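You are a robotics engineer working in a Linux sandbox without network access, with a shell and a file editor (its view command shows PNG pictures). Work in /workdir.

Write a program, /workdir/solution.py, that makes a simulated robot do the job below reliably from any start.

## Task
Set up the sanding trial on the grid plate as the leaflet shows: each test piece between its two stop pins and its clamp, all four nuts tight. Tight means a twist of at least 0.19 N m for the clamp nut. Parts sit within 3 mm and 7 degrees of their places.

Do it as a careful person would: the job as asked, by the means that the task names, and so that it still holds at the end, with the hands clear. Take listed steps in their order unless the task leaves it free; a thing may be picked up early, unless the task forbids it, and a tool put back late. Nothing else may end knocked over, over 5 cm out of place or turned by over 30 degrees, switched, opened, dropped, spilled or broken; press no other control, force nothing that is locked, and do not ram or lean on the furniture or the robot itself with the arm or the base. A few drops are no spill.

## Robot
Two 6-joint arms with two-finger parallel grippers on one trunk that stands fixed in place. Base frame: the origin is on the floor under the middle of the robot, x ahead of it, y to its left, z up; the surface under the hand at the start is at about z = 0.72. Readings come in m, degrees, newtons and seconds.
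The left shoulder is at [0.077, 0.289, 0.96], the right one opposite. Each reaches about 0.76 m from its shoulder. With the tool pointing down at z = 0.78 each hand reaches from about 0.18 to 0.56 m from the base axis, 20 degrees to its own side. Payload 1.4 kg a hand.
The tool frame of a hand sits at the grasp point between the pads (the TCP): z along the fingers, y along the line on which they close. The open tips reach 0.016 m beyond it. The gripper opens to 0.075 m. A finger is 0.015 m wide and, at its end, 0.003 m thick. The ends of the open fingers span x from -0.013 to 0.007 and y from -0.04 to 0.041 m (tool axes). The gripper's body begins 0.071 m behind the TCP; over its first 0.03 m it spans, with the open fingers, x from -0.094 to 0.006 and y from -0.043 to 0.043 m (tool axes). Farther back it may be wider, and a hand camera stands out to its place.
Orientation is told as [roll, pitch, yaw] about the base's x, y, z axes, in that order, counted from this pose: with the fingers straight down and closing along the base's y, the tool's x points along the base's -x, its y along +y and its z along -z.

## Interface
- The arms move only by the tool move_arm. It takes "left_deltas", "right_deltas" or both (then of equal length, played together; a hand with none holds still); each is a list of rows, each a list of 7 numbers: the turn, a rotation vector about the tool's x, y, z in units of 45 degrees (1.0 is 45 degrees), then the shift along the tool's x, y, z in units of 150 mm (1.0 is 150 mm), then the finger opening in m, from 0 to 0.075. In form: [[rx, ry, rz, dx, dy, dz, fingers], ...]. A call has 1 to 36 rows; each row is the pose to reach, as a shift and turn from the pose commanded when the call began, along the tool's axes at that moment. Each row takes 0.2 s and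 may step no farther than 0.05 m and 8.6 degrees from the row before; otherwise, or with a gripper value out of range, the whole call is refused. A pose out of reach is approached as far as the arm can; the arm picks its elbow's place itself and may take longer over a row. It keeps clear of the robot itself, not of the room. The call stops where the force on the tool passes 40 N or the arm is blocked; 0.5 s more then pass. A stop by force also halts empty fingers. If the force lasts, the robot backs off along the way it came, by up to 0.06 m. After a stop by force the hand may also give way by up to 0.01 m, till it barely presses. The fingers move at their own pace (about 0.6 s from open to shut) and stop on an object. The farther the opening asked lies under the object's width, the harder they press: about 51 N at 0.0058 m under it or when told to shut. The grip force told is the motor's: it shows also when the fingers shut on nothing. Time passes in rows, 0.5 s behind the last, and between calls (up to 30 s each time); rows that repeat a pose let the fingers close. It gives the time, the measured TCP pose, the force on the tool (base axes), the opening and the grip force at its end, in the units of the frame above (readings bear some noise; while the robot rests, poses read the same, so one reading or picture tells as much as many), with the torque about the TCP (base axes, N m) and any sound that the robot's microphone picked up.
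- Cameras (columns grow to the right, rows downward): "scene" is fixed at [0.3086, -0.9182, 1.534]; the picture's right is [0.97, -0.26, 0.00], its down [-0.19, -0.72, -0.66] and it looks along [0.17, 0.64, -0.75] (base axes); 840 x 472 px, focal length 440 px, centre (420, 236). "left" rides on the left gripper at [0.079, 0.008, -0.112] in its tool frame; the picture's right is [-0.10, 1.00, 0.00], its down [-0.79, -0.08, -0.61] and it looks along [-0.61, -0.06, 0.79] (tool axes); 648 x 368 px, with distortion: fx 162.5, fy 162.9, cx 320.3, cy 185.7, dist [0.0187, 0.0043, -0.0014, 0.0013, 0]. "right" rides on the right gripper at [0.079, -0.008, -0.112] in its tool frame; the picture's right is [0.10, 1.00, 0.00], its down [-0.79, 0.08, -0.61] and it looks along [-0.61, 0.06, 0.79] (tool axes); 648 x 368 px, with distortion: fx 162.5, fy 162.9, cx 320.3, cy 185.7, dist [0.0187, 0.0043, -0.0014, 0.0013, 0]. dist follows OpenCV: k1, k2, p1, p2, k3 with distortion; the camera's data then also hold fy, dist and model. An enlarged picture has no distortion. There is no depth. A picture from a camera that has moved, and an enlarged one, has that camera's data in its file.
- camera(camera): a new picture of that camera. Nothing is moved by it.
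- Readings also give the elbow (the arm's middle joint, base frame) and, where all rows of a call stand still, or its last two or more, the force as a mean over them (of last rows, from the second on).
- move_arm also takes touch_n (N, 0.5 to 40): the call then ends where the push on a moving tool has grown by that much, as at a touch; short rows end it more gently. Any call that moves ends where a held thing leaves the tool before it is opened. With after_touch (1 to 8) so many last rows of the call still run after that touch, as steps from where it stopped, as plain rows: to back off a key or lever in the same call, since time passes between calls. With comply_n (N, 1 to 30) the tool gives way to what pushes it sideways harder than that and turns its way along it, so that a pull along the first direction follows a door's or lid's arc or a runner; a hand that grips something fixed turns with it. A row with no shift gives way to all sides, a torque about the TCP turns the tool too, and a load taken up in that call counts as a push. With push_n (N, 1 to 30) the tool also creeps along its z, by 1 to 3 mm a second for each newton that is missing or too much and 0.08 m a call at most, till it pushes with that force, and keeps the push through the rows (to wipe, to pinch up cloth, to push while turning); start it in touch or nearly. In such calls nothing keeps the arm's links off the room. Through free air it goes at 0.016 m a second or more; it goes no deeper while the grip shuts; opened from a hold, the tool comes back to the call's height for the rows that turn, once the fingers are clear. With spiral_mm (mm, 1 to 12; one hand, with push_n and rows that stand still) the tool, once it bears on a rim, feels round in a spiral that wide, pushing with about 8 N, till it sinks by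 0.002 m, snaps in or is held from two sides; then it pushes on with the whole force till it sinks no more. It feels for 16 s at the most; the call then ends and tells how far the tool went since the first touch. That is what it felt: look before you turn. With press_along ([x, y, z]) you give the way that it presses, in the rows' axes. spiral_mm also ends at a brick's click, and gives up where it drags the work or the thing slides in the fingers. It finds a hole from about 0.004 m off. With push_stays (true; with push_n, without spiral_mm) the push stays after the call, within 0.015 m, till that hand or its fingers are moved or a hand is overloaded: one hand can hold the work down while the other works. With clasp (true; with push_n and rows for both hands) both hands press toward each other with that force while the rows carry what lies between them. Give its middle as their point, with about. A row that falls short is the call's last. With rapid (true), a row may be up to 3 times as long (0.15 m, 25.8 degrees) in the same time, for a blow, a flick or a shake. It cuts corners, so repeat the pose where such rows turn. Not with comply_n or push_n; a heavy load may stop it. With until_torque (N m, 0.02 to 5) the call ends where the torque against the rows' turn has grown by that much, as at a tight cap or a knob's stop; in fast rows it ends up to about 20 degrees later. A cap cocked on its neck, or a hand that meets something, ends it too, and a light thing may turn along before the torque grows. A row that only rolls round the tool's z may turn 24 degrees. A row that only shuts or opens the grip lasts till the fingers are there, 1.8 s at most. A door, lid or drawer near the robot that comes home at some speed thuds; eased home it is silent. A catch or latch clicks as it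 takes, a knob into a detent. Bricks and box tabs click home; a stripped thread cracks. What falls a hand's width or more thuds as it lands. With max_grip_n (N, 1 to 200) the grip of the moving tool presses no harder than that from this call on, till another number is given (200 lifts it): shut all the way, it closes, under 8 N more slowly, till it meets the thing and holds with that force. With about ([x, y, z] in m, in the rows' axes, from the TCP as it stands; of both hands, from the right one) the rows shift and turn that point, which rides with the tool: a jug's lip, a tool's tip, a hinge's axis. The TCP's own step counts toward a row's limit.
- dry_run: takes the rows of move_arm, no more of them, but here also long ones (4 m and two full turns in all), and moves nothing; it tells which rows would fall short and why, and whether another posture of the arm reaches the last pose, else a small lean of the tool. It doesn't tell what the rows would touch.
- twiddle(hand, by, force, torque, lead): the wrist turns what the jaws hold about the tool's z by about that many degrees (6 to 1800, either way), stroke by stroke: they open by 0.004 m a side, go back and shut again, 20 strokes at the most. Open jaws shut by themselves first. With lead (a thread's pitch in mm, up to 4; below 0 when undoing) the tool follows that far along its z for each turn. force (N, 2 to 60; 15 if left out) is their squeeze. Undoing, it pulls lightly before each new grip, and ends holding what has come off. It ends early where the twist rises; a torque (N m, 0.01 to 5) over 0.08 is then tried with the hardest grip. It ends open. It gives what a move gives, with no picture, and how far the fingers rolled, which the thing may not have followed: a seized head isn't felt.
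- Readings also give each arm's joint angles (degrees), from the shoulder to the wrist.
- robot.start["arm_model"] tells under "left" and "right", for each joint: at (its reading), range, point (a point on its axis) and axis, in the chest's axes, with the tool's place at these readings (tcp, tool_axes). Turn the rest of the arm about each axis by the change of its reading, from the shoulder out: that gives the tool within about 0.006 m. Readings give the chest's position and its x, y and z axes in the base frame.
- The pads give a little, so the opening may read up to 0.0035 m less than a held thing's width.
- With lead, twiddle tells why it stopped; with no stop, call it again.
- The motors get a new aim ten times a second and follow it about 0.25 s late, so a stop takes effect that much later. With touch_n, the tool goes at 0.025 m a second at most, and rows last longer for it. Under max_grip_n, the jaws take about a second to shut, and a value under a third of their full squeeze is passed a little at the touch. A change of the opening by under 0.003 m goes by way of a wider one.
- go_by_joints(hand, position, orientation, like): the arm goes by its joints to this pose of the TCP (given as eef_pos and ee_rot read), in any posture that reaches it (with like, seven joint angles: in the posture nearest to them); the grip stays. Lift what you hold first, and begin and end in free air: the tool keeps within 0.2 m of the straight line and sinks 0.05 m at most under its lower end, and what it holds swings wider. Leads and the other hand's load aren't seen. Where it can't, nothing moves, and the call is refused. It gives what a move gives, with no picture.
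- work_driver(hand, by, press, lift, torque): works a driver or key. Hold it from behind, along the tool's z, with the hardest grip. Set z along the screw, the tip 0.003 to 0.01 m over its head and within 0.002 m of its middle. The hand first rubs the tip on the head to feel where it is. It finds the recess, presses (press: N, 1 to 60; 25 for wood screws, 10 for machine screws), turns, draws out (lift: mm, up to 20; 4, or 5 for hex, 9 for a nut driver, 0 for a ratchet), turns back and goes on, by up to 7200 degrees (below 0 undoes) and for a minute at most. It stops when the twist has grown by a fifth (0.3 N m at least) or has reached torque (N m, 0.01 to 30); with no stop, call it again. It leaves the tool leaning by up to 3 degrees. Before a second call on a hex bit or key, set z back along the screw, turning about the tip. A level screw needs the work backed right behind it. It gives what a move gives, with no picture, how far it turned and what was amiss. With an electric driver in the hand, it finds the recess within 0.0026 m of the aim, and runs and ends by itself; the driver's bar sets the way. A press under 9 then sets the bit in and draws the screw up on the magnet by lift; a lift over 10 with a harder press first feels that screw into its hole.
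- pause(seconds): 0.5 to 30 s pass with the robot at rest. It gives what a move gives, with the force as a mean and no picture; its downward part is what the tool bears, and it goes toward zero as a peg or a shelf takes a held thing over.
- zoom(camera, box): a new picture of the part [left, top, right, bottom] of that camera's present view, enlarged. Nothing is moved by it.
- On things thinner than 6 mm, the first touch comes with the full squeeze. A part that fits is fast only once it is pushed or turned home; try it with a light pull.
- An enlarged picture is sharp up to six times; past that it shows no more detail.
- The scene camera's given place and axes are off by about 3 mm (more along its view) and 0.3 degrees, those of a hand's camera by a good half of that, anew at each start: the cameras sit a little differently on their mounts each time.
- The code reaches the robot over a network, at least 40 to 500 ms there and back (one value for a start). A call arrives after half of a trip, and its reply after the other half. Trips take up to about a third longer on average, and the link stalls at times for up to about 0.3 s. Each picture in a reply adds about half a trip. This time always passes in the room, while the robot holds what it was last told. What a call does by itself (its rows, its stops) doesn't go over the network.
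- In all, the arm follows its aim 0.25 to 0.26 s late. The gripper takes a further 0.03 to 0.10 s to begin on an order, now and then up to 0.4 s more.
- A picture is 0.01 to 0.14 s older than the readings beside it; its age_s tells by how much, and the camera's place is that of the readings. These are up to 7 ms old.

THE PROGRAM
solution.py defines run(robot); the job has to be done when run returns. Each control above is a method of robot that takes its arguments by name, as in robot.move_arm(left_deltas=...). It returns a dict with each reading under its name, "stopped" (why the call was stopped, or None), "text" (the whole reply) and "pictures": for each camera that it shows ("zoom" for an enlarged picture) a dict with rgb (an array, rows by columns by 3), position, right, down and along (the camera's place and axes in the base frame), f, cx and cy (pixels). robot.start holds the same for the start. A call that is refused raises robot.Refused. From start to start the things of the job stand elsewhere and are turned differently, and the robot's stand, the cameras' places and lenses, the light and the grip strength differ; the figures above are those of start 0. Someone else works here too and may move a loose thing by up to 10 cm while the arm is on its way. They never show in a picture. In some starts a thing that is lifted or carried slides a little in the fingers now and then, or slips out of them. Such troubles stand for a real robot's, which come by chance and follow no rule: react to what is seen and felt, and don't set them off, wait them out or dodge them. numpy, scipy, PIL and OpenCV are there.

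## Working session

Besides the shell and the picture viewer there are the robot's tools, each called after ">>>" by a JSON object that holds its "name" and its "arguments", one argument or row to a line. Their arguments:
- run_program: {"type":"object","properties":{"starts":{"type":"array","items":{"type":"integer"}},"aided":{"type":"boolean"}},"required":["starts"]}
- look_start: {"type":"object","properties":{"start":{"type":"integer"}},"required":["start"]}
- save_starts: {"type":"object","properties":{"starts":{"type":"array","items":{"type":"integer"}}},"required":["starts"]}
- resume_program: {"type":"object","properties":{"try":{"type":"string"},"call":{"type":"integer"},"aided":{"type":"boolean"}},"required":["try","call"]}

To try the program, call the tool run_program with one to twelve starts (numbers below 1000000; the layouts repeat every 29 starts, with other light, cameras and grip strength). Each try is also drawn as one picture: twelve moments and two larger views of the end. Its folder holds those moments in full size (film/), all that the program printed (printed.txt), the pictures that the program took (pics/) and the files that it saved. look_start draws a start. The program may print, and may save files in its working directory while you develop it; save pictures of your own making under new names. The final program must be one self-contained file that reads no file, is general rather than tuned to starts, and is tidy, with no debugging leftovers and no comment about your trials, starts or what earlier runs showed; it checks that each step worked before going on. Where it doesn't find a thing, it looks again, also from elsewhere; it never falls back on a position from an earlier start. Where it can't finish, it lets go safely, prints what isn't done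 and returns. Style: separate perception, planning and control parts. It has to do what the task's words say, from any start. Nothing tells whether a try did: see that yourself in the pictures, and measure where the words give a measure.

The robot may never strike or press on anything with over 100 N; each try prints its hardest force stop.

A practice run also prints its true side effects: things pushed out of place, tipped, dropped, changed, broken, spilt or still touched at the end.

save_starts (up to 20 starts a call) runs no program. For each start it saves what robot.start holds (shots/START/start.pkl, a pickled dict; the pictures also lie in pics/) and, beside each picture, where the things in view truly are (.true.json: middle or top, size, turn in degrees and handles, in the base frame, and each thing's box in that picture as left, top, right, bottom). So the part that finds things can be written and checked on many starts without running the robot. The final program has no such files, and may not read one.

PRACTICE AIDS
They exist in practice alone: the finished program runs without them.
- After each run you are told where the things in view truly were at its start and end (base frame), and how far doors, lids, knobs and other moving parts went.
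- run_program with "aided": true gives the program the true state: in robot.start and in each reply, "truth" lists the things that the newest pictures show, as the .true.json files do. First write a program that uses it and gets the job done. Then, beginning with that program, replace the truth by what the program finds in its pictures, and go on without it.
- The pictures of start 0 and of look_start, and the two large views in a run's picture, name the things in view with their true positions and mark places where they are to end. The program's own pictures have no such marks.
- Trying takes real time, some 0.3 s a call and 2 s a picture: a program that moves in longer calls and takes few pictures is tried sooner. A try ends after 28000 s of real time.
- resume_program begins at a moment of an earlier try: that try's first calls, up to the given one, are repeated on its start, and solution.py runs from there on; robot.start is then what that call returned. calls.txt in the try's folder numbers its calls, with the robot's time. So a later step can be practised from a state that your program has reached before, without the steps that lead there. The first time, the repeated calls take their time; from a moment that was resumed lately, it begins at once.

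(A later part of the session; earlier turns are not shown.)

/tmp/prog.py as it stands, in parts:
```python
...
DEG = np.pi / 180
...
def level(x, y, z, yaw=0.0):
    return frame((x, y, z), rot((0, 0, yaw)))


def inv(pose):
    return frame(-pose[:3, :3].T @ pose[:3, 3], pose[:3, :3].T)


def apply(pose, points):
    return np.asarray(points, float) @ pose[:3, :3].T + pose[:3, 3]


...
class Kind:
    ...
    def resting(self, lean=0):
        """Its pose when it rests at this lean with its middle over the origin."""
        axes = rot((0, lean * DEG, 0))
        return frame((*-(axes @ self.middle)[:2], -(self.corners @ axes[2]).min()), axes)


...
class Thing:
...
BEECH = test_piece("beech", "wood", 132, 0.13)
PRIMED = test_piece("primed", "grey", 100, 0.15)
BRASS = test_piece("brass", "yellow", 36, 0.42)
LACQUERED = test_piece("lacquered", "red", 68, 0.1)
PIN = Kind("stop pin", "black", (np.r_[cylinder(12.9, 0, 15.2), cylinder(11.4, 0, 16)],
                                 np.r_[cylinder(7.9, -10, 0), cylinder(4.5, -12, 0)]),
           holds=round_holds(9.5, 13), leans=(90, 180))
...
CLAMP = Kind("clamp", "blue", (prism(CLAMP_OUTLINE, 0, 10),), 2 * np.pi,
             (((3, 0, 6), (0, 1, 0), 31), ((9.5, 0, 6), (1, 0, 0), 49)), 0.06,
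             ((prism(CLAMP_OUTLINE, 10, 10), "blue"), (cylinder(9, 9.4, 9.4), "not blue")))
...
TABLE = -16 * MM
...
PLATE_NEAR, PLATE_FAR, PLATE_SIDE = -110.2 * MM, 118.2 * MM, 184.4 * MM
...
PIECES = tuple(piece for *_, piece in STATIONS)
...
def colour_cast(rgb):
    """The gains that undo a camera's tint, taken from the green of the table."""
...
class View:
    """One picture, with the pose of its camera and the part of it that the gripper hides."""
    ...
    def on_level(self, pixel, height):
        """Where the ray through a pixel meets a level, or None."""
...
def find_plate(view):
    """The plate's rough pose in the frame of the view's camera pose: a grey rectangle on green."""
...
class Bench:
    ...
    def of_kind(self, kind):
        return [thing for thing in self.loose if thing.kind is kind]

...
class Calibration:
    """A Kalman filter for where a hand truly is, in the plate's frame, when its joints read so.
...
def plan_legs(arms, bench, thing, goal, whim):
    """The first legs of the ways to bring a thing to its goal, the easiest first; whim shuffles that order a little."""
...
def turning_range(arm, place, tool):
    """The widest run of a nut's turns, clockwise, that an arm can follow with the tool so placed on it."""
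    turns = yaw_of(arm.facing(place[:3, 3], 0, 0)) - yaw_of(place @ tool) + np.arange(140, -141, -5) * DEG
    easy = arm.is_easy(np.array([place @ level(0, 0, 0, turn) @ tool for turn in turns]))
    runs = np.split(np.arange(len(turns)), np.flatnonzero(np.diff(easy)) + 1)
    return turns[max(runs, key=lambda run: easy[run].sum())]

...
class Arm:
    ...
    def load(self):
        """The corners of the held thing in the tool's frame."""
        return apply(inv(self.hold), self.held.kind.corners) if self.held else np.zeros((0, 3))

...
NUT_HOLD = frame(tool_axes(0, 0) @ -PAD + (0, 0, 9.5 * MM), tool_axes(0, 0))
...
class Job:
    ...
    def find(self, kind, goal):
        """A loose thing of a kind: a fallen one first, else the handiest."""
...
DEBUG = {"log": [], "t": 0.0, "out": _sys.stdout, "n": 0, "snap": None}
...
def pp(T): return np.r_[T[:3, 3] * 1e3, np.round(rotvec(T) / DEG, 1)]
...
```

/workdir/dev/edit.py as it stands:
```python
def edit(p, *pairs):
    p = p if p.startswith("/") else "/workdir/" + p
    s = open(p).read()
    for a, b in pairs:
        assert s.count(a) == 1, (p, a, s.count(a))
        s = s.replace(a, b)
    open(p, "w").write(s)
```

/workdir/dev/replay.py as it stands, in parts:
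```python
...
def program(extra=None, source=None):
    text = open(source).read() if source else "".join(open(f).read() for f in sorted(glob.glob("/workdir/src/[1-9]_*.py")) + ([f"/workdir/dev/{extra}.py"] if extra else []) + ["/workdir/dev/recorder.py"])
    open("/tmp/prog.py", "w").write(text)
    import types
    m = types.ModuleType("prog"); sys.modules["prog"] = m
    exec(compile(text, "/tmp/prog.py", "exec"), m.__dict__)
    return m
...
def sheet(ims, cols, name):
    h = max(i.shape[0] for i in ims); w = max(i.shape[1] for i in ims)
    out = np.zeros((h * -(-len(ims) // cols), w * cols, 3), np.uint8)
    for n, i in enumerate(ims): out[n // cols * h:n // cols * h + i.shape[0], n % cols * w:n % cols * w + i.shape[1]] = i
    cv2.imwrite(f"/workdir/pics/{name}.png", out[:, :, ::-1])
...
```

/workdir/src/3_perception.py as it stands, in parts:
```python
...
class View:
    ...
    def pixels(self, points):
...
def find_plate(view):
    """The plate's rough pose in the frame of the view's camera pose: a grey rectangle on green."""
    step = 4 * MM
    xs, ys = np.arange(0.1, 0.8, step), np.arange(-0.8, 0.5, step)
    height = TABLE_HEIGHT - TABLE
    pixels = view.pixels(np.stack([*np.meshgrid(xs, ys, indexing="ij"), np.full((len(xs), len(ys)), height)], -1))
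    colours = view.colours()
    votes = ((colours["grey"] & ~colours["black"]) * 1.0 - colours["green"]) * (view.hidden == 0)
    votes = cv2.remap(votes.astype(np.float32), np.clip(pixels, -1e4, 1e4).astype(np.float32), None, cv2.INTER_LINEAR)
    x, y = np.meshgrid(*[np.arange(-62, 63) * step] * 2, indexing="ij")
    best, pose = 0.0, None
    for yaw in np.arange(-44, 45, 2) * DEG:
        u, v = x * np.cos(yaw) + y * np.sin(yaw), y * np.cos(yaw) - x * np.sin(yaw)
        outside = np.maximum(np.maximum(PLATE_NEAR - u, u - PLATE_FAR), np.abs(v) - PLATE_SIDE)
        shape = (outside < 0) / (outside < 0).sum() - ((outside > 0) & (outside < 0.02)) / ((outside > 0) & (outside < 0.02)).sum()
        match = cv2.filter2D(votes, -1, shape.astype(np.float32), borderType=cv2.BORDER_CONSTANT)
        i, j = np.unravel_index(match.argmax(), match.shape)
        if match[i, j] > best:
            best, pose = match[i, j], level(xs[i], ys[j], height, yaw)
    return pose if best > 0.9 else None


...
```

View /workdir/start0/pics/000_scene.png

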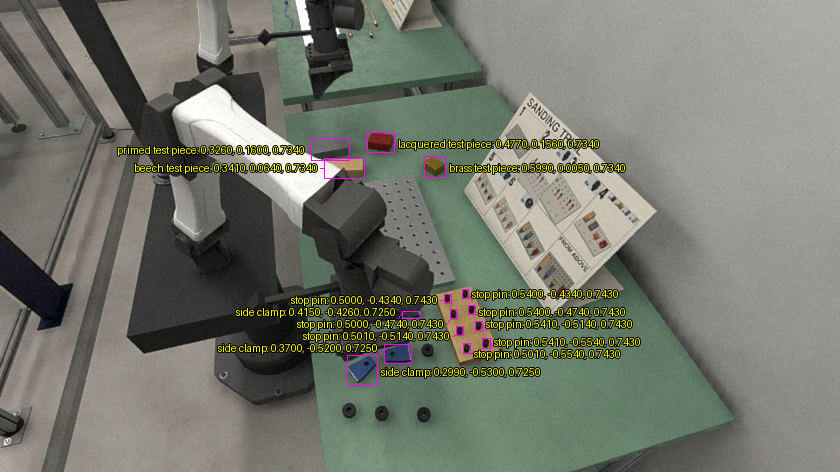

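```bash
cd /workdir && cat dev/replay.py dev/show.py; ls dev shots; ls runs | tail -20; python3 -c "
import json
d=json.load(open('shots/3/pics/000_scene.true.json'))
print(d.keys())
for t in d['things']: print(t)
"
```

```text
"""Replays a recorded try against the present source, offline."""
import pickle, sys, cv2, numpy as np, glob, os
def unpack(o):
    if isinstance(o, dict):
        return {k: (cv2.imdecode(np.frombuffer(v[1], np.uint8), cv2.IMREAD_COLOR) if k == "rgb" else unpack(v)) for k, v in o.items()}
    return o
def records(path):
    with open(path, "rb") as f:
        while True:
            try: yield pickle.load(f)
            except EOFError: return
class End(BaseException): pass
class Refused(Exception): pass
class Replay:
    Refused = Refused
    def __init__(self, folder, debug, stop=None, hook=None):
        self.it = records(folder + "/calls.pkl"); self.start = unpack(next(self.it)); self.n = 0; self.debug = debug; self.stop = stop
        self.pics = {}; self.hook = hook
    def __getattr__(self, name):
        def call(**kw):
            if self.stop is not None and self.n >= self.stop: raise End("stop")
            try: n, k, r = next(self.it)
            except StopIteration: raise End("end of record")
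            self.n += 1; self.debug["n"] = self.n
            if n != name: raise End(f"call {self.n}: recorded {n}, now {name}")
            if isinstance(r, str): raise Refused(r)
            r = unpack(r); self.debug["t"] = r.get("time_s", self.debug["t"]); self.debug["last"] = r
            return r
        return call
def program(extra=None, source=None):
    text = open(source).read() if source else "".join(open(f).read() for f in sorted(glob.glob("/workdir/src/[1-9]_*.py")) + ([f"/workdir/dev/{extra}.py"] if extra else []) + ["/workdir/dev/recorder.py"])
    open("/tmp/prog.py", "w").write(text)
    import types
    m = types.ModuleType("prog"); sys.modules["prog"] = m
    exec(compile(text, "/tmp/prog.py", "exec"), m.__dict__)
    return m
def rgb_of(view): return np.clip(np.exp(view.log) - 6, 0, 255).astype(np.uint8)
def draw(view, solids, im=None, k=1, colour=(255, 0, 255), gamma=1.0):
    if im is None:
        im = cv2.resize((255 * (rgb_of(view) / 255.) ** gamma).astype(np.uint8), None, fx=k, fy=k, interpolation=cv2.INTER_CUBIC)
    for s in solids:
        p = np.clip((view.pixels(s) + 0.5) * k - 0.5, -5000, 5000)
        cv2.polylines(im, [cv2.convexHull(np.round(p * 16).astype(np.int32))], True, colour, 1, cv2.LINE_AA, shift=4)
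    return im
def sheet(ims, cols, name):
    h = max(i.shape[0] for i in ims); w = max(i.shape[1] for i in ims)
    out = np.zeros((h * -(-len(ims) // cols), w * cols, 3), np.uint8)
    for n, i in enumerate(ims): out[n // cols * h:n // cols * h + i.shape[0], n % cols * w:n % cols * w + i.shape[1]] = i
    cv2.imwrite(f"/workdir/pics/{name}.png", out[:, :, ::-1])
if __name__ == "__main__":
    m = program()
    try: m._run(Replay(sys.argv[1], m.DEBUG))
    except End as e: print("END", e)
"""show.py RUN call call ... : replays a try with its own source and draws the fits made on these pictures."""
import sys; sys.path.insert(0,'/workdir/dev')
from replay import *
import io, contextlib
def collect(folder, want, current="current" in sys.argv):
    m = program() if current else program(source=folder + "/solution.py")
    got = {}; m.DEBUG["out"] = open("/tmp/show.txt", "w")
    look, refine = m.Arm.look, m.refine
    def look2(self, *a, **k):
        v = look(self, *a, **k); v.n = m.DEBUG["n"]
        if want(v.n): got[v.n] = {"view": v, "fits": [], "tool": self.pose, "opening": self.opening, "arm": self}
        return v
    def refine2(view, thing, *a, **k):
        r = refine(view, thing, *a, **k)
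        if getattr(view, "n", None) in got: got[view.n]["fits"].append((view, m.Thing(thing.kind, thing.pose.copy()), m.Thing(r.kind, r.pose.copy(), r.score)))
        return r
    m.Arm.look, m.refine = look2, refine2
    return m, got
if __name__ == "__main__":
    folder = sorted(glob.glob("/workdir/runs/" + sys.argv[1] + "*"))[0]; calls = [int(a) for a in sys.argv[2:] if a.isdigit()]
    m, got = collect(folder, lambda n: n in calls)
    with contextlib.redirect_stdout(io.StringIO()):
        try: m._run(Replay(folder, m.DEBUG, stop=max(calls)))
        except (End, m.Trouble) as e: pass
    ims = []
    for n in calls:
        if n not in got: print("no picture at", n); continue
        g = got[n]; v = g["view"]; im = draw(v, [], gamma=.65)
        if "raw" not in sys.argv:
            hid = g["fits"][-1][0].hidden if len(g["fits"]) == 1 else v.hidden
            cv2.drawContours(im, cv2.findContours(hid, cv2.RETR_LIST, cv2.CHAIN_APPROX_NONE)[0], -1, (0, 200, 255), 1)
            for vv, a, b in g["fits"]:
                draw(vv, a.solids, im, colour=(255, 255, 0)); draw(vv, b.solids, im, colour=(255, 0, 255) if b.score > .55 else (255, 0, 0))
        if "studs" in sys.argv: draw(v, [t.solids[0] for t in m.Bench().studs], im, colour=(0, 255, 0))
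        cv2.putText(im, str(n) + (" %.2f" % g["fits"][0][2].score if len(g["fits"]) == 1 else ""), (5, 20), 0, 0.7, (255, 255, 0), 2); ims.append(im)
    sheet(ims, 2 if len(ims) > 1 else 1, "show")
dev:
edit.py
ev_022_start12.pkl
ev_022_start3.pkl
ev_022_start7.pkl
ev_025.pkl
evcheck.py
exp1.py
exp10.py
exp2.py
exp3.py
exp4.py
exp5.py
exp6.py
exp7.py
exp8.py
exp9.py
extract.py
fits.pkl
k1.py
k2.py
k3.py
m1.py
m10.py
m11.py
m12.py
m2.py
m3.py
m4.py
m5.py
m6.py
m7.py
m8.py
m9.py
plot.py
proto.py
recorder.py
refit.py
replay.py
show.py
snap.py
sum.sh
tune.py
util.py
v1.py
v2.py
v3.py
v4.py
v5.py

shots:
0
1
10
11
12
13
14
2
3
4
5
6
7
8
9
013_start12
014_start12
015_start12
016_start12
017_start12
018_start3
019_start3
020_start3
021_start3
022_start12
022_start3
022_start7
023_start7
024_start7
025_start7
026_start0
027_start0
028_start12
028_start3
028_start7
dict_keys(['time_s', 'things'])
{'name': 'beech test piece', 'centre': [0.412, 0.038, 0.734], 'size': [0.05, 0.132, 0.028], 'yaw': -85.0, 'tilt': 0, 'foot_top_z': [0.72, 0.748], 'box': [385, 309, 472, 362]}
{'name': 'stop pin', 'centre': [0.623, -0.484, 0.743], 'size': [0.013, 0.013, 0.028], 'yaw': -110.0, 'tilt': 0, 'foot_top_z': [0.729, 0.757], 'box': [412, 98, 418, 108]}
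{'name': 'stop pin', 'centre': [0.609, -0.522, 0.743], 'size': [0.013, 0.013, 0.028], 'yaw': -110.0, 'tilt': 0, 'foot_top_z': [0.729, 0.757], 'box': [424, 90, 430, 99]}
{'name': 'side clamp', 'centre': [0.328, -0.453, 0.725], 'size': [0.036, 0.049, 0.01], 'yaw': -67.0, 'tilt': 0, 'foot_top_z': [0.72, 0.73]}
{'name': 'primed test piece', 'centre': [0.367, 0.153, 0.734], 'size': [0.05, 0.1, 0.028], 'yaw': -102.0, 'tilt': 0, 'foot_top_z': [0.72, 0.748], 'box': [395, 376, 472, 445]}
{'name': 'stop pin', 'centre': [0.595, -0.559, 0.743], 'size': [0.013, 0.013, 0.028], 'yaw': -110.0, 'tilt': 0, 'foot_top_z': [0.729, 0.757], 'box': [435, 81, 441, 90]}
{'name': 'stop pin', 'centre': [0.581, -0.597, 0.743], 'size': [0.013, 0.013, 0.028], 'yaw': -110.0, 'tilt': 0, 'foot_top_z': [0.729, 0.757], 'box': [446, 73, 452, 82]}
{'name': 'side clamp', 'centre': [0.302, -0.52, 0.725], 'size': [0.036, 0.049, 0.01], 'yaw': -103.0, 'tilt': 0, 'foot_top_z': [0.72, 0.73], 'box': [548, 123, 576, 142]}
{'name': 'brass test piece', 'centre': [0.645, -0.063, 0.734], 'size': [0.05, 0.036, 0.028], 'yaw': -25.0, 'tilt': 0, 'foot_top_z': [0.72, 0.748], 'box': [306, 231, 341, 267]}
{'name': 'stop pin', 'centre': [0.66, -0.498, 0.743], 'size': [0.013, 0.013, 0.028], 'yaw': -110.0, 'tilt': 0, 'foot_top_z': [0.729, 0.757], 'box': [398, 91, 405, 100]}
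{'name': 'stop pin', 'centre': [0.646, -0.535, 0.743], 'size': [0.013, 0.013, 0.028], 'yaw': -110.0, 'tilt': 0, 'foot_top_z': [0.729, 0.757], 'box': [410, 83, 416, 92]}
{'name': 'side clamp', 'centre': [0.488, -0.509, 0.725], 'size': [0.036, 0.049, 0.01], 'yaw': 175.0, 'tilt': 0, 'foot_top_z': [0.72, 0.73], 'box': [469, 107, 485, 119]}
{'name': 'lacquered test piece', 'centre': [0.542, 0.137, 0.734], 'size': [0.05, 0.068, 0.028], 'yaw': 142.0, 'tilt': 0, 'foot_top_z': [0.72, 0.748], 'box': [300, 337, 356, 391]}
{'name': 'stop pin', 'centre': [0.632, -0.573, 0.743], 'size': [0.013, 0.013, 0.028], 'yaw': -110.0, 'tilt': 0, 'foot_top_z': [0.729, 0.757], 'box': [422, 74, 427, 83]}
{'name': 'stop pin', 'centre': [0.619, -0.61, 0.743], 'size': [0.013, 0.013, 0.028], 'yaw': -110.0, 'tilt': 0, 'foot_top_z': [0.729, 0.757], 'box': [433, 66, 438, 75]}
{'name': 'side clamp', 'centre': [0.407, -0.513, 0.725], 'size': [0.036, 0.049, 0.01], 'yaw': -95.0, 'tilt': 0, 'foot_top_z': [0.72, 0.73], 'box': [503, 115, 526, 128]}
```

```bash
cd /workdir && python3 -c "
import json,glob,pickle
for s in range(15):
    T={}
    for c in ('scene','left','right'):
        d=json.load(open(f'shots/{s}/pics/000_{c}.true.json'))
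        for t in d['things']: T[(t['name'],tuple(t['centre']))]=t
    names={}
    for (n,c),t in T.items(): names.setdefault(n,[]).append((c[0],c[1],t['yaw']))
    print(s, {n.split()[0]:(v if len(v)<2 else len(v)) for n,v in names.items()})
"; ls shots/3 shots/3/pics; grep -h 'plate at' runs/0*/dbg.txt | sort | uniq | head -40
```

```text
0 {'beech': [(0.341, 0.064, -101.0)], 'stop': 8, 'side': 4, 'primed': [(0.326, 0.16, -88.0)], 'brass': [(0.599, 0.005, 118.0)], 'lacquered': [(0.477, 0.156, -118.0)]}
1 {'beech': [(0.307, -0.005, -79.0)], 'stop': 8, 'side': 4, 'primed': [(0.312, 0.119, -98.0)], 'brass': [(0.435, 0.041, -118.0)], 'lacquered': [(0.447, 0.129, 125.0)]}
2 {'beech': [(0.343, 0.046, -92.0)], 'stop': 8, 'side': 4, 'primed': [(0.345, 0.147, -88.0)], 'brass': [(0.584, 0.075, 30.0)], 'lacquered': [(0.456, 0.168, -89.0)]}
3 {'beech': [(0.412, 0.038, -85.0)], 'stop': 8, 'side': 4, 'primed': [(0.367, 0.153, -102.0)], 'brass': [(0.645, -0.063, -25.0)], 'lacquered': [(0.542, 0.137, 142.0)]}
4 {'beech': [(0.342, -0.045, -86.0)], 'stop': 8, 'side': 4, 'primed': [(0.296, 0.097, -48.0)], 'brass': [(0.651, -0.071, -75.0)], 'lacquered': [(0.528, 0.036, -153.0)]}
5 {'beech': [(0.387, 0.082, -81.0)], 'stop': 8, 'side': 4, 'primed': [(0.39, 0.228, -180.0)], 'brass': [(0.629, 0.15, 123.0)], 'lacquered': [(0.528, 0.227, -66.0)]}
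6 {'beech': [(0.313, 0.003, -86.0)], 'stop': 8, 'side': 4, 'primed': [(0.322, 0.133, -126.0)], 'brass': [(0.468, 0.02, -84.0)], 'lacquered': [(0.533, 0.114, -71.0)]}
7 {'beech': [(0.27, 0.135, -95.0)], 'stop': 8, 'side': 4, 'primed': [(0.327, 0.277, -77.0)], 'brass': [(0.428, 0.157, -105.0)], 'lacquered': [(0.584, 0.241, -164.0)]}
8 {'beech': [(0.264, 0.103, 108.0)], 'stop': 8, 'side': 4, 'primed': [(0.242, 0.225, -76.0)], 'brass': [(0.536, 0.106, 69.0)], 'lacquered': [(0.441, 0.107, -65.0)]}
9 {'beech': [(0.325, 0.052, -72.0)], 'stop': 8, 'side': 4, 'primed': [(0.291, 0.171, 54.0)], 'brass': [(0.584, 0.04, -106.0)], 'lacquered': [(0.494, 0.108, 27.0)]}
10 {'beech': [(0.38, 0.115, -66.0)], 'stop': 8, 'side': 4, 'primed': [(0.342, 0.239, -90.0)], 'brass': [(0.607, 0.103, -68.0)], 'lacquered': [(0.519, 0.204, -72.0)]}
11 {'beech': [(0.265, 0.001, -104.0)], 'stop': 8, 'side': 4, 'primed': [(0.299, 0.156, -69.0)], 'brass': [(0.482, 0.001, -122.0)], 'lacquered': [(0.386, 0.046, -94.0)]}
12 {'beech': [(0.269, 0.15, -106.0)], 'stop': 8, 'side': 4, 'primed': [(0.253, 0.237, -84.0)], 'brass': [(0.57, 0.036, -52.0)], 'lacquered': [(0.449, 0.142, -69.0)]}
13 {'beech': [(0.274, 0.11, -68.0)], 'stop': 8, 'side': 4, 'primed': [(0.304, 0.258, -92.0)], 'brass': [(0.484, 0.03, -65.0)], 'lacquered': [(0.498, 0.199, 160.0)]}
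14 {'beech': [(0.271, -0.023, -88.0)], 'stop': 8, 'side': 4, 'primed': [(0.281, 0.092, -96.0)], 'brass': [(0.551, -0.117, 93.0)], 'lacquered': [(0.482, -0.017, 154.0)]}
shots/3:
pics
start.pkl

shots/3/pics:
000_left.json
000_left.png
000_left.true.json
000_right.json
000_right.png
000_right.true.json
000_scene.json
000_scene.png
000_scene.true.json
#10 18s    plate at [ 464. -204.  736.    0.    0.   -2.]
#10 18s    plate at [ 464. -208.  736.    0.    0.   -2.]
#18 29s    plate at [ 364. -100.  736.    0.    0.   -6.]
#20 34s    plate at [ 464. -208.  736.    0.    0.   -2.]
#24 36s    plate at [ 356. -116.  736.    0.    0.   -2.]
#24 38s    plate at [ 364. -100.  735.    0.    0.   -4.]
#24 38s    plate at [ 364. -104.  736.    0.    0.   -4.]
#24 39s    plate at [ 356. -120.  736.    0.    0.   -2.]
#28 48s    plate at [ 364. -100.  736.    0.    0.   -4.]
#4 4s    plate at [ 360. -104.  735.    0.    0.    0.]
#4 4s    plate at [ 360. -104.  736.    0.    0.    0.]
#4 4s    plate at [ 448. -188.  736.    0.    0.    0.]
#4 4s    plate at [ 452. -188.  736.    0.    0.    0.]
#4 4s    plate at [348. -76. 736.   0.   0.  -4.]
#4 7s    plate at [ 364. -100.  736.    0.    0.   -4.]
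```

```bash
cd /workdir && cat > dev/plantest.py <<'EOF'
"""Offline: does every thing of the known layouts have a plan?"""
import sys; sys.path.insert(0,'/workdir/dev')
from replay import *
import json
m = program(); np.set_printoptions(precision=2, suppress=True, linewidth=200)
from prog import *
class R:
    def __init__(s, start): s.start = start
def world(s):
    start = pickle.load(open(f'/workdir/shots/{s}/start.pkl', 'rb'))
    job = Job(R(start))
    plate = None
    for c in ('scene', 'left', 'right'):
        pic = start['pictures'][c]
        plate = find_plate(View(pic, colour_cast(pic['rgb'])))
        if plate is not None: break
    if plate is None: return None
    for arm in job.arms: arm.calibration = Calibration(arm.chain, plate, arm.angles)
    T = {}
    for c in ('scene', 'left', 'right'):
        for t in json.load(open(f'/workdir/shots/{s}/pics/000_{c}.true.json'))['things']: T[(t['name'], tuple(t['centre']))] = t
    for t in T.values():
        kind = {'beech': BEECH, 'primed': PRIMED, 'brass': BRASS, 'lacquered': LACQUERED, 'stop': PIN, 'side': CLAMP}[t['name'].split()[0]]
        x, y, z = t['centre']
        if kind is PIN: pose = level(x, y, 0.741)
        else: pose = level(x, y, 0.72, (t['yaw'] + 90) * DEG) @ kind.resting()
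        job.bench.loose.append(Thing(kind, inv(plate) @ pose, seated=kind is PIN))
    b = apply(plate, job.bench.spots)
    job.bench.bare[:] = (b[..., 0] > 0.2) & (b[..., 0] < 0.65) & (np.abs(b[..., 1] + 0.2) < 0.55) & ~((job.bench.spots[..., 0] > 0.24) & (np.abs(job.bench.spots[..., 1]) < 0.2))
    return job, plate
if __name__ == "__main__":
  for s in range(15):
    w = world(s)
    if w is None: print(s, "no plate"); continue
    job, plate = w
    print(s, "plate", m.pp(plate))
    for step in job.steps:
        if step.kind in PIECES or (step.kind is CLAMP):
            thing = job.bench.of_kind(step.kind)[0]
            legs = plan_legs(job.arms, job.bench, thing, step.place, 0)
            leg = next(legs, None)
            q = m.DEBUG.get("quiet")
            if leg is None: print("   ", step.kind.name, step.letter, "NO PLAN")
            elif q[4] > 4 or not leg.final or "v" in sys.argv: print("   ", step.kind.name, step.letter, *q[1:])
            job.bench.loose.remove(thing); job.bench.placed.append(Thing(step.kind, step.place))
        elif step.kind is PIN:
            thing = job.find(PIN, step.place)
            leg = next(plan_legs(job.arms, job.bench, thing, step.place, 0), None); q = m.DEBUG.get("quiet")
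            if leg is None: print("   ", step.kind.name, step.letter, "NO PLAN")
            elif q[4] > 4 or not leg.final or "v" in sys.argv: print("   ", step.kind.name, step.letter, *q[1:])
            job.bench.loose.remove(thing); job.bench.placed.append(Thing(step.kind, step.place, seated=True))
        else:
            print("    nut", step.letter, [len(turning_range(arm, step.place, NUT_HOLD)) * 5 for arm in job.arms], end="\n" if step.letter == "D" else "")
EOF
python3 - <<'EOF'
import sys; sys.path.insert(0,'/workdir/dev')
from edit import edit
edit("src/4_planning.py", ("    return turns[max(runs, key=lambda run: easy[run].sum())]", "    longest = max(runs, key=lambda run: easy[run].sum())\n    return turns[longest[easy[longest]]]\n"))
EOF
tail -5 src/4_planning.py | cat -A | cut -c1-100; time python3 dev/plantest.py
```

```text
    runs = np.split(np.arange(len(turns)), np.flatnonzero(np.diff(easy)) + 1)$
    longest = max(runs, key=lambda run: easy[run].sum())$
    return turns[longest[easy[longest]]]$
$
$
0 plate [ 416. -200.  736.    0.    0.    0.]
    brass test piece C left [   0.  240.  -16.   -0.   -0. -120.] cost 5.9 tilts [40, 40] yaws -62 -30 width 36
    lacquered test piece D left [  0. 240. -16.   0.   0. -30.] cost 3.2 tilts [0, 0] yaws -28 -30 width 50
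    nut A [235, 235]    nut B [235, 25]    nut C [235, 0]    nut D [235, 0]
1 plate [ 416. -248.  736.    0.    0.    0.]
    nut A [235, 90]    nut B [235, 0]    nut C [235, 0]    nut D [235, 0]
2 plate [ 468. -200.  736.    0.    0.    0.]
    brass test piece C right final cost 4.3 tilts [40, 40] yaws 30 90 width 36
    nut A [235, 235]    nut B [235, 0]    nut C [235, 0]    nut D [235, 0]
3 plate [ 460. -192.  736.    0.    0.    0.]
    brass test piece C NO PLAN
    nut A [235, 235]    nut B [235, 0]    nut C [235, 0]    nut D [235, 0]
4 plate [ 416. -304.  736.    0.    0.    0.]
    nut A [235, 15]    nut B [235, 0]    nut C [235, 0]    nut D [235, 0]
5 plate [ 464. -160.  736.    0.    0.    0.]
    brass test piece C left [ -20.  260.  -16.   -0.   -0. -120.] cost 5.5 tilts [30, 30] yaws -57 -30 width 36
    lacquered test piece D left [-60. 240. -16.   0.   0.  60.] cost 3.4 tilts [0, 0] yaws -66 -30 width 68
    nut A [235, 235]    nut B [235, 30]    nut C [235, 0]    nut D [235, 0]
6 plate [ 412. -256.  736.    0.    0.    0.]
    nut A [235, 80]    nut B [235, 0]    nut C [235, 0]    nut D [235, 0]
7 plate [360. -96. 736.   0.   0.   0.]
    clamp A right final cost 4.2 tilts [-20, -20] yaws -23 0 width 31
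    nut A [205, 215]    nut B [215, 205]    nut C [225, 75]    nut D [245, 0]
8 plate [ 372. -152.  736.    0.    0.    0.]
    primed test piece B left [-100.  260.  -16.   -0.   -0.  -90.] cost 3.6 tilts [-20, -20] yaws 14 -90 width 50
    nut A [225, 225]    nut B [235, 220]    nut C [245, 0]    nut D [245, 0]
9 plate [ 420. -196.  736.    0.    0.    0.]
    brass test piece C left [-20. 260. -16.   0.   0. -30.] cost 5.0 tilts [30, 30] yaws -16 -30 width 50
    nut A [235, 235]    nut B [235, 25]    nut C [235, 0]    nut D [235, 0]
10 plate [ 460. -152.  736.    0.    0.    0.]
    brass test piece C left final cost 4.2 tilts [40, 40] yaws -68 -90 width 36
    lacquered test piece D left [  0. 240. -16.   0.   0.  60.] cost 3.6 tilts [0, 0] yaws -72 -30 width 68
    nut A [235, 235]    nut B [235, 45]    nut C [235, 0]    nut D [235, 0]
11 plate [712. -92. 736.   0.   0.  -2.]
    stop pin A NO PLAN
    stop pin A NO PLAN
    stop pin B NO PLAN
    stop pin B NO PLAN
    beech test piece A NO PLAN
    primed test piece B NO PLAN
    clamp A NO PLAN
    clamp B NO PLAN
    clamp C NO PLAN
    clamp D NO PLAN
    nut A [0, 0]    nut B [0, 0]    nut C [0, 0]    nut D [0, 0]
12 plate [ 360. -104.  736.    0.    0.    0.]
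    primed test piece B left [-80. 260. -16.   0.   0. -30.] cost 3.5 tilts [-20, -20] yaws 6 -30 width 50
    nut A [205, 210]    nut B [215, 205]    nut C [225, 65]    nut D [245, 0]
13 plate [ 316. -156.  736.    0.    0.    0.]
    lacquered test piece D left [  60.  260.  -16.   -0.   -0. -120.] cost 3.3 tilts [0, 0] yaws -20 -30 width 68
    clamp A right final cost 5.5 tilts [-20, -20] yaws -16 0 width 31
    nut A [60, 60]    nut B [60, 60]    nut C [60, 20]    nut D [50, 0]
14 plate [ 356. -296.  736.    0.    0.    0.]
    nut A [225, 65]    nut B [245, 0]    nut C [245, 0]    nut D [245, 0]
real	1m3.582s
user	1m2.342s
sys	0m1.841s
```

```bash
cd /workdir && ls runs/028_start7 | grep -v snap | head -20; cat runs/028_start7/printed.txt | head -50; grep -E "measured|stroke " runs/028_start7/dbg.txt | sed 's/  */ /g' | sed -n '9,70p' | cut -c1-140
```

```text
calls.pkl
calls.txt
dbg.txt
film
film.png
pics
printed.txt
solution.py
Stopped: the left hand has no room to turn the nut
Not done: nut at D
#383 409s measured beech test piece [ 0.33 0.96 -0.02 -0.01 -0.05 -0.21] 0.85
#428 449s measured primed test piece [ 0.11 0.36 -0.15 -0.01 0.06 -0.04] 0.86
#517 521s measured brass test piece [-2. 1.94 -0.41 -0.01 -0. -0.14] 0.76
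#546 552s measured brass test piece [-0.75 -0.17 -0.46 0.05 -0. 0.04] 0.92
#603 622s measured lacquered test piece [ 0.13 -0.24 -0.3 -0. -0.06 0.23] 0.98
#659 680s measured clamp [-0.35 0.14 0.15 0.15 -0.16 -1.34] 0.78
#690 714s measured clamp [ 0.02 0.12 0.07 0.1 -0.2 -1.12] 0.79
#717 745s measured clamp [-0.16 0.24 -0.29 -0.08 -0.04 -1.12] 0.88
#754 786s measured clamp [ 0.23 0.1 0.16 0.17 -0.23 -1.64] 0.84
#792 836s measured nut [-0.22 0.12 5.31 0.03 -0. -0. ] 0.72
#799 850s stroke False [ 0.36 -0.21 5.84 0.03 -0.27] [ 1. -0.1 0.1] 0.0231
#804 858s measured nut [-0.29 0.54 4.41 0.03 -0.01 -0. ] 0.63
#808 869s stroke False [-0.23 0.66 2.94 0.19 -0. ] [-2.3 -3.2 0.6] 0.0235
#813 878s measured nut [ 0.05 0.24 3.25 0.02 -0. -0. ] 0.62
#820 892s stroke False [-0.19 1.02 2.59 0.38 0.14] [ 1.7 1.7 -0.6] 0.0236
#825 900s measured nut [-0.13 0.21 3.46 0.02 -0. -0. ] 0.64
#830 912s stroke False [-0.01 0.16 2.98 0.24 0.11] [-0.1 -0.3 0.3] 0.0236
#835 920s measured nut [-0.09 0.47 2.46 0.03 0. -0. ] 0.58
#840 933s stroke False [-0.25 0.64 2.87 0.33 0.06] [ 0.5 -1.8 2. ] 0.0235
#845 942s measured nut [-0.05 0.15 1.99 0.01 0.01 -0. ] 0.58
#852 955s stroke False [-0.44 0.46 1.64 0.19 0.02] [-2.9 -2.9 0.9] 0.0231
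#857 964s measured nut [-0.12 0.29 1.08 0.03 -0. -0. ] 0.62
#861 976s stroke False [-0.02 0.1 0.28 -0.15 -0.14] [ 2. 0.2 -0.4] 0.0231
#866 985s measured nut [-0.29 0.23 0.14 0.02 0. -0. ] 0.62
#870 995s stroke False [ 0.14 0.1 -2.68 0.14 -0.08] [ 0. -0.4 0.7] 0.0235
#875 1004s measured nut [ 0.02 0.32 -1.04 0.01 -0. -0. ] 0.58
#880 1015s stroke False [-0.47 0.67 -1.11 0.02 0.12] [ 1.4 -2.2 0.2] 0.0236
#885 1024s measured nut [ 0.08 -0.04 -0.94 0.04 -0.01 -0. ] 0.6
#889 1033s >> move_arm ['stopped in row 18 (right hand): the torque grew by the amount asked; the commanded pose is now the measured one']
#891 1035s stroke True [ 1.52 -0.1 -1.41 0.28 0.01] [1.3 2.6 0.1] 0.0236
#896 1039s measured nut [-0.07 -0.86 0.3 0.02 -0. 0. ] 0.64
#926 1084s measured nut [-0.6 0.21 4.8 0.06 -0.02 0. ] 0.64
#932 1098s stroke False [ 0.06 -0.09 4.3 -0.08 -0.08] [ 3.7 -0.5 -1.1] 0.0231
#937 1106s measured nut [-0.68 0.44 4.49 0.03 -0.01 -0. ] 0.63
#943 1120s stroke False [-0.25 0.7 4.59 0.26 0.07] [ 1.7 -0.2 0.2] 0.0235
#948 1129s measured nut [-0.48 0.41 3.57 0.05 -0.02 -0. ] 0.62
#954 1142s stroke False [-0.05 0.15 3.16 0.18 0.11] [ 0.6 -1.6 1.9] 0.0236
#959 1151s measured nut [-0.55 0.3 2.66 0.05 -0.01 -0. ] 0.67
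#965 1163s stroke False [-0.42 1.08 1.68 0.41 0.1 ] [ 1.7 -0.2 1. ] 0.0236
#970 1172s measured nut [-0.2 0.1 2.17 0.03 0.02 -0. ] 0.63
#974 1183s stroke False [-0.04 0.48 1.18 0.4 0.24] [ 2. 1.9 -0.3] 0.0235
#979 1192s measured nut [-0.43 0.2 1.47 0.03 0. -0. ] 0.59
#983 1202s stroke False [-0.08 -0.14 0.28 0.23 0.38] [-4.3 -2.2 -0.6] 0.0231
#988 1212s measured nut [-0.45 0.07 0.82 0. 0.02 -0. ] 0.59
#992 1222s stroke False [-0.43 0.38 -0.29 -0.01 0.41] [ 0.4 -1.8 0.2] 0.0231
#997 1231s measured nut [ 0.09 -0.4 0.83 0.04 0.02 -0. ] 0.52
#1001 1243s stroke False [-0.01 0.77 0.13 0.35 0.54] [1.2 0.8 2.4] 0.0235
#1006 1252s measured nut [ 0.13 -0.53 0.03 -0.01 0.03 0. ] 0.49
#1011 1264s stroke False [-0.42 0.1 -1.53 -0.06 0.33] [ 1.2 -0.1 0. ] 0.0236
#1016 1273s measured nut [ 0.34 -0.41 -0.74 0.03 0.03 -0. ] 0.55
#1020 1279s >> move_arm ['stopped in row 5 (right hand): the torque grew by the amount asked; the commanded pose is now the measured one']
#1022 1281s stroke True [-0.06 -0.18 -2.06 -0. 0.58] [-3.2 -1.9 1.1] 0.0236
#1027 1285s measured nut [ 0.02 -0.66 -0.21 0.01 0.03 0. ] 0.64
#1060 1339s measured nut [-0.44 0.1 5.03 0.01 -0. 0. ] 0.66
#1064 1350s stroke False [-0.11 0.75 2.78 0.06 0.36] [ 0.5 -1.4 1.2] 0.0236
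#1069 1360s measured nut [-0.71 0.2 4.11 0.04 -0.01 0. ] 0.69
#1073 1371s stroke False [-0.17 0.82 2.81 0.14 0.3 ] [ 1.7 -1. -0.1] 0.0231
#1078 1380s measured nut [-0.79 0.08 3.22 0.03 -0.02 0. ] 0.69
#1083 1392s stroke False [-0.16 0.93 2.51 0.22 -0.06] [ 2. -2. 0.9] 0.0236
#1088 1402s measured nut [-0.68 0.07 2.88 0.01 0.01 0. ] 0.6
#1095 1416s stroke False [-0.04 0.6 1.62 0.07 0.09] [ 2. -1.7 0.6] 0.0235
#1100 1425s measured nut [-0.59 0.01 2.19 0.02 0.01 0. ] 0.64
```

```bash
cd /workdir && time python3 dev/show.py 028_start7 792 835 997 1006
```

```text
real	0m43.317s
user	0m43.428s
sys	0m0.308s
```

View /workdir/pics/show.png

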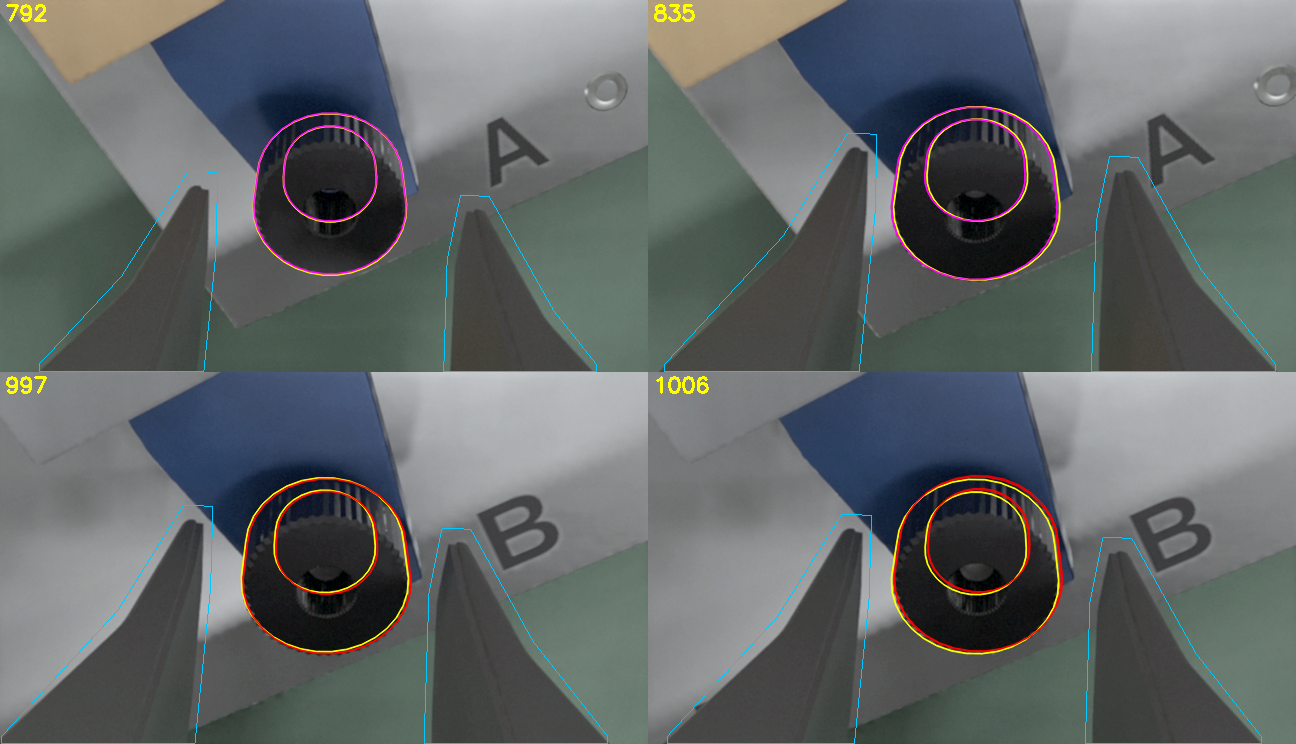

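```bash
cd /workdir && sed -i 's/xs, ys = np.arange(0.1, 0.8, step), np.arange(-0.8, 0.5, step)/xs, ys = np.arange(0.1, 0.8, step), np.arange(-0.8, 0.5, step)/' src/3_perception.py && python3 - <<'EOF'
import sys; sys.path.insert(0,'/workdir/dev')
from edit import edit
edit("src/3_perception.py", ("borderType=cv2.BORDER_CONSTANT)\n", "borderType=cv2.BORDER_CONSTANT)[xs < 0.6]\n"))
from plantest import *
ims=[]
for s in range(15):
    start = pickle.load(open(f'/workdir/shots/{s}/start.pkl', 'rb'))
    w = world(s)
    if w is None: print(s, 'none'); continue
    job, plate = w
    pic = start['pictures']['scene']; v = View(pic, np.ones(3, np.float32)); v.pose = inv(plate) @ v.pose
    xs, ys = np.arange(0.45, -0.3, -0.003), np.arange(0.5, -0.5, -0.004)
    xs = np.arange(0.5, -0.3, -0.004)
    g = np.stack([*np.meshgrid(xs, ys, indexing='ij'), np.full((len(xs), len(ys)), TABLE)], -1)
    im = cv2.remap(pic['rgb'], v.pixels(g).astype(np.float32), None, cv2.INTER_LINEAR)
    P = lambda x, y: (int((0.5 - y) / 0.004), int((0.5 - x) / 0.004))
    cv2.line(im, P(0.25, -0.16), P(0.25, 0.16), (255, 0, 0), 1); cv2.rectangle(im, P(PLATE_NEAR, -PLATE_SIDE), P(PLATE_FAR, PLATE_SIDE), (255, 255, 0), 1)
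    cv2.putText(im, str(s), (5, 20), 0, 0.7, (255, 255, 0), 2); ims.append(im)
sheet(ims, 5, 'show')
EOF
```

```text
(no output)
```

View /workdir/pics/show.png

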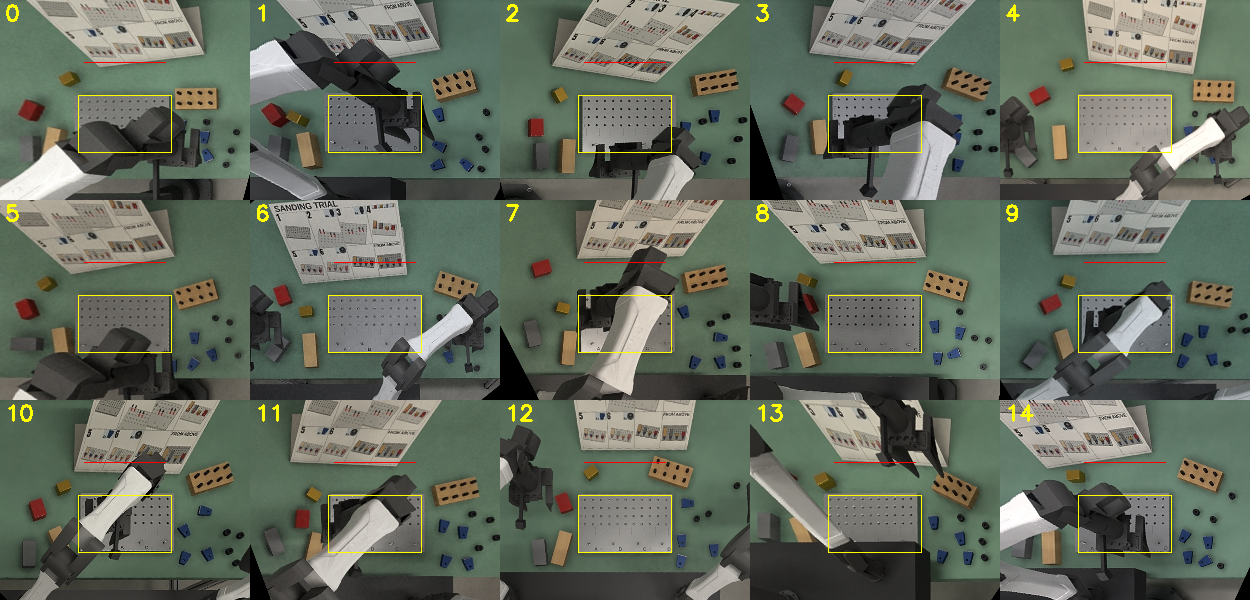

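```bash
cd /workdir && python3 - <<'EOF'
import sys; sys.path.insert(0,'/workdir/dev')
from plantest import *
start = pickle.load(open(f'/workdir/shots/0/start.pkl', 'rb'))
v = View(start['pictures']['scene'], np.ones(3, np.float32))
a, b = v.on_level((464,199), 0.72), v.on_level((558,314), 0.72)
print(a, b, np.linalg.norm(a-b))
for h in np.arange(0.9,1.05,0.02):
    c, d = v.on_level((530,93), h), v.on_level((657,210), h)
    u=(b-a)/np.linalg.norm(b-a)
    print(round(h,2), c, d, round(np.linalg.norm(c-d),3), round((c-a)@u,3), round((d-b)@u,3), round(np.linalg.norm(c-a),3), round(np.degrees(np.arctan2(np.linalg.norm((c-a)[:2]), h-0.72))))
EOF
```

```text
[ 0.64 -0.13  0.72] [ 0.72 -0.52  0.72] 0.3941324362595695
0.9 [0.87 0.04 0.9 ] [ 0.93 -0.43  0.9 ] 0.478 -0.119 -0.036 0.337 58
0.92 [0.85 0.01 0.92] [ 0.91 -0.45  0.92] 0.463 -0.093 -0.025 0.323 52
0.94 [ 0.83 -0.02  0.94] [ 0.89 -0.47  0.94] 0.448 -0.067 -0.014 0.313 45
0.96 [ 0.82 -0.05  0.96] [ 0.88 -0.48  0.96] 0.433 -0.041 -0.003 0.308 39
0.98 [ 0.8  -0.08  0.98] [ 0.86 -0.5   0.98] 0.418 -0.015 0.008 0.308 33
1.0 [ 0.78 -0.11  1.  ] [ 0.84 -0.51  1.  ] 0.403 0.011 0.019 0.314 27
1.02 [ 0.76 -0.14  1.02] [ 0.82 -0.53  1.02] 0.388 0.037 0.03 0.325 22
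1.04 [ 0.75 -0.17  1.04] [ 0.8  -0.54  1.04] 0.373 0.063 0.041 0.34 20
```

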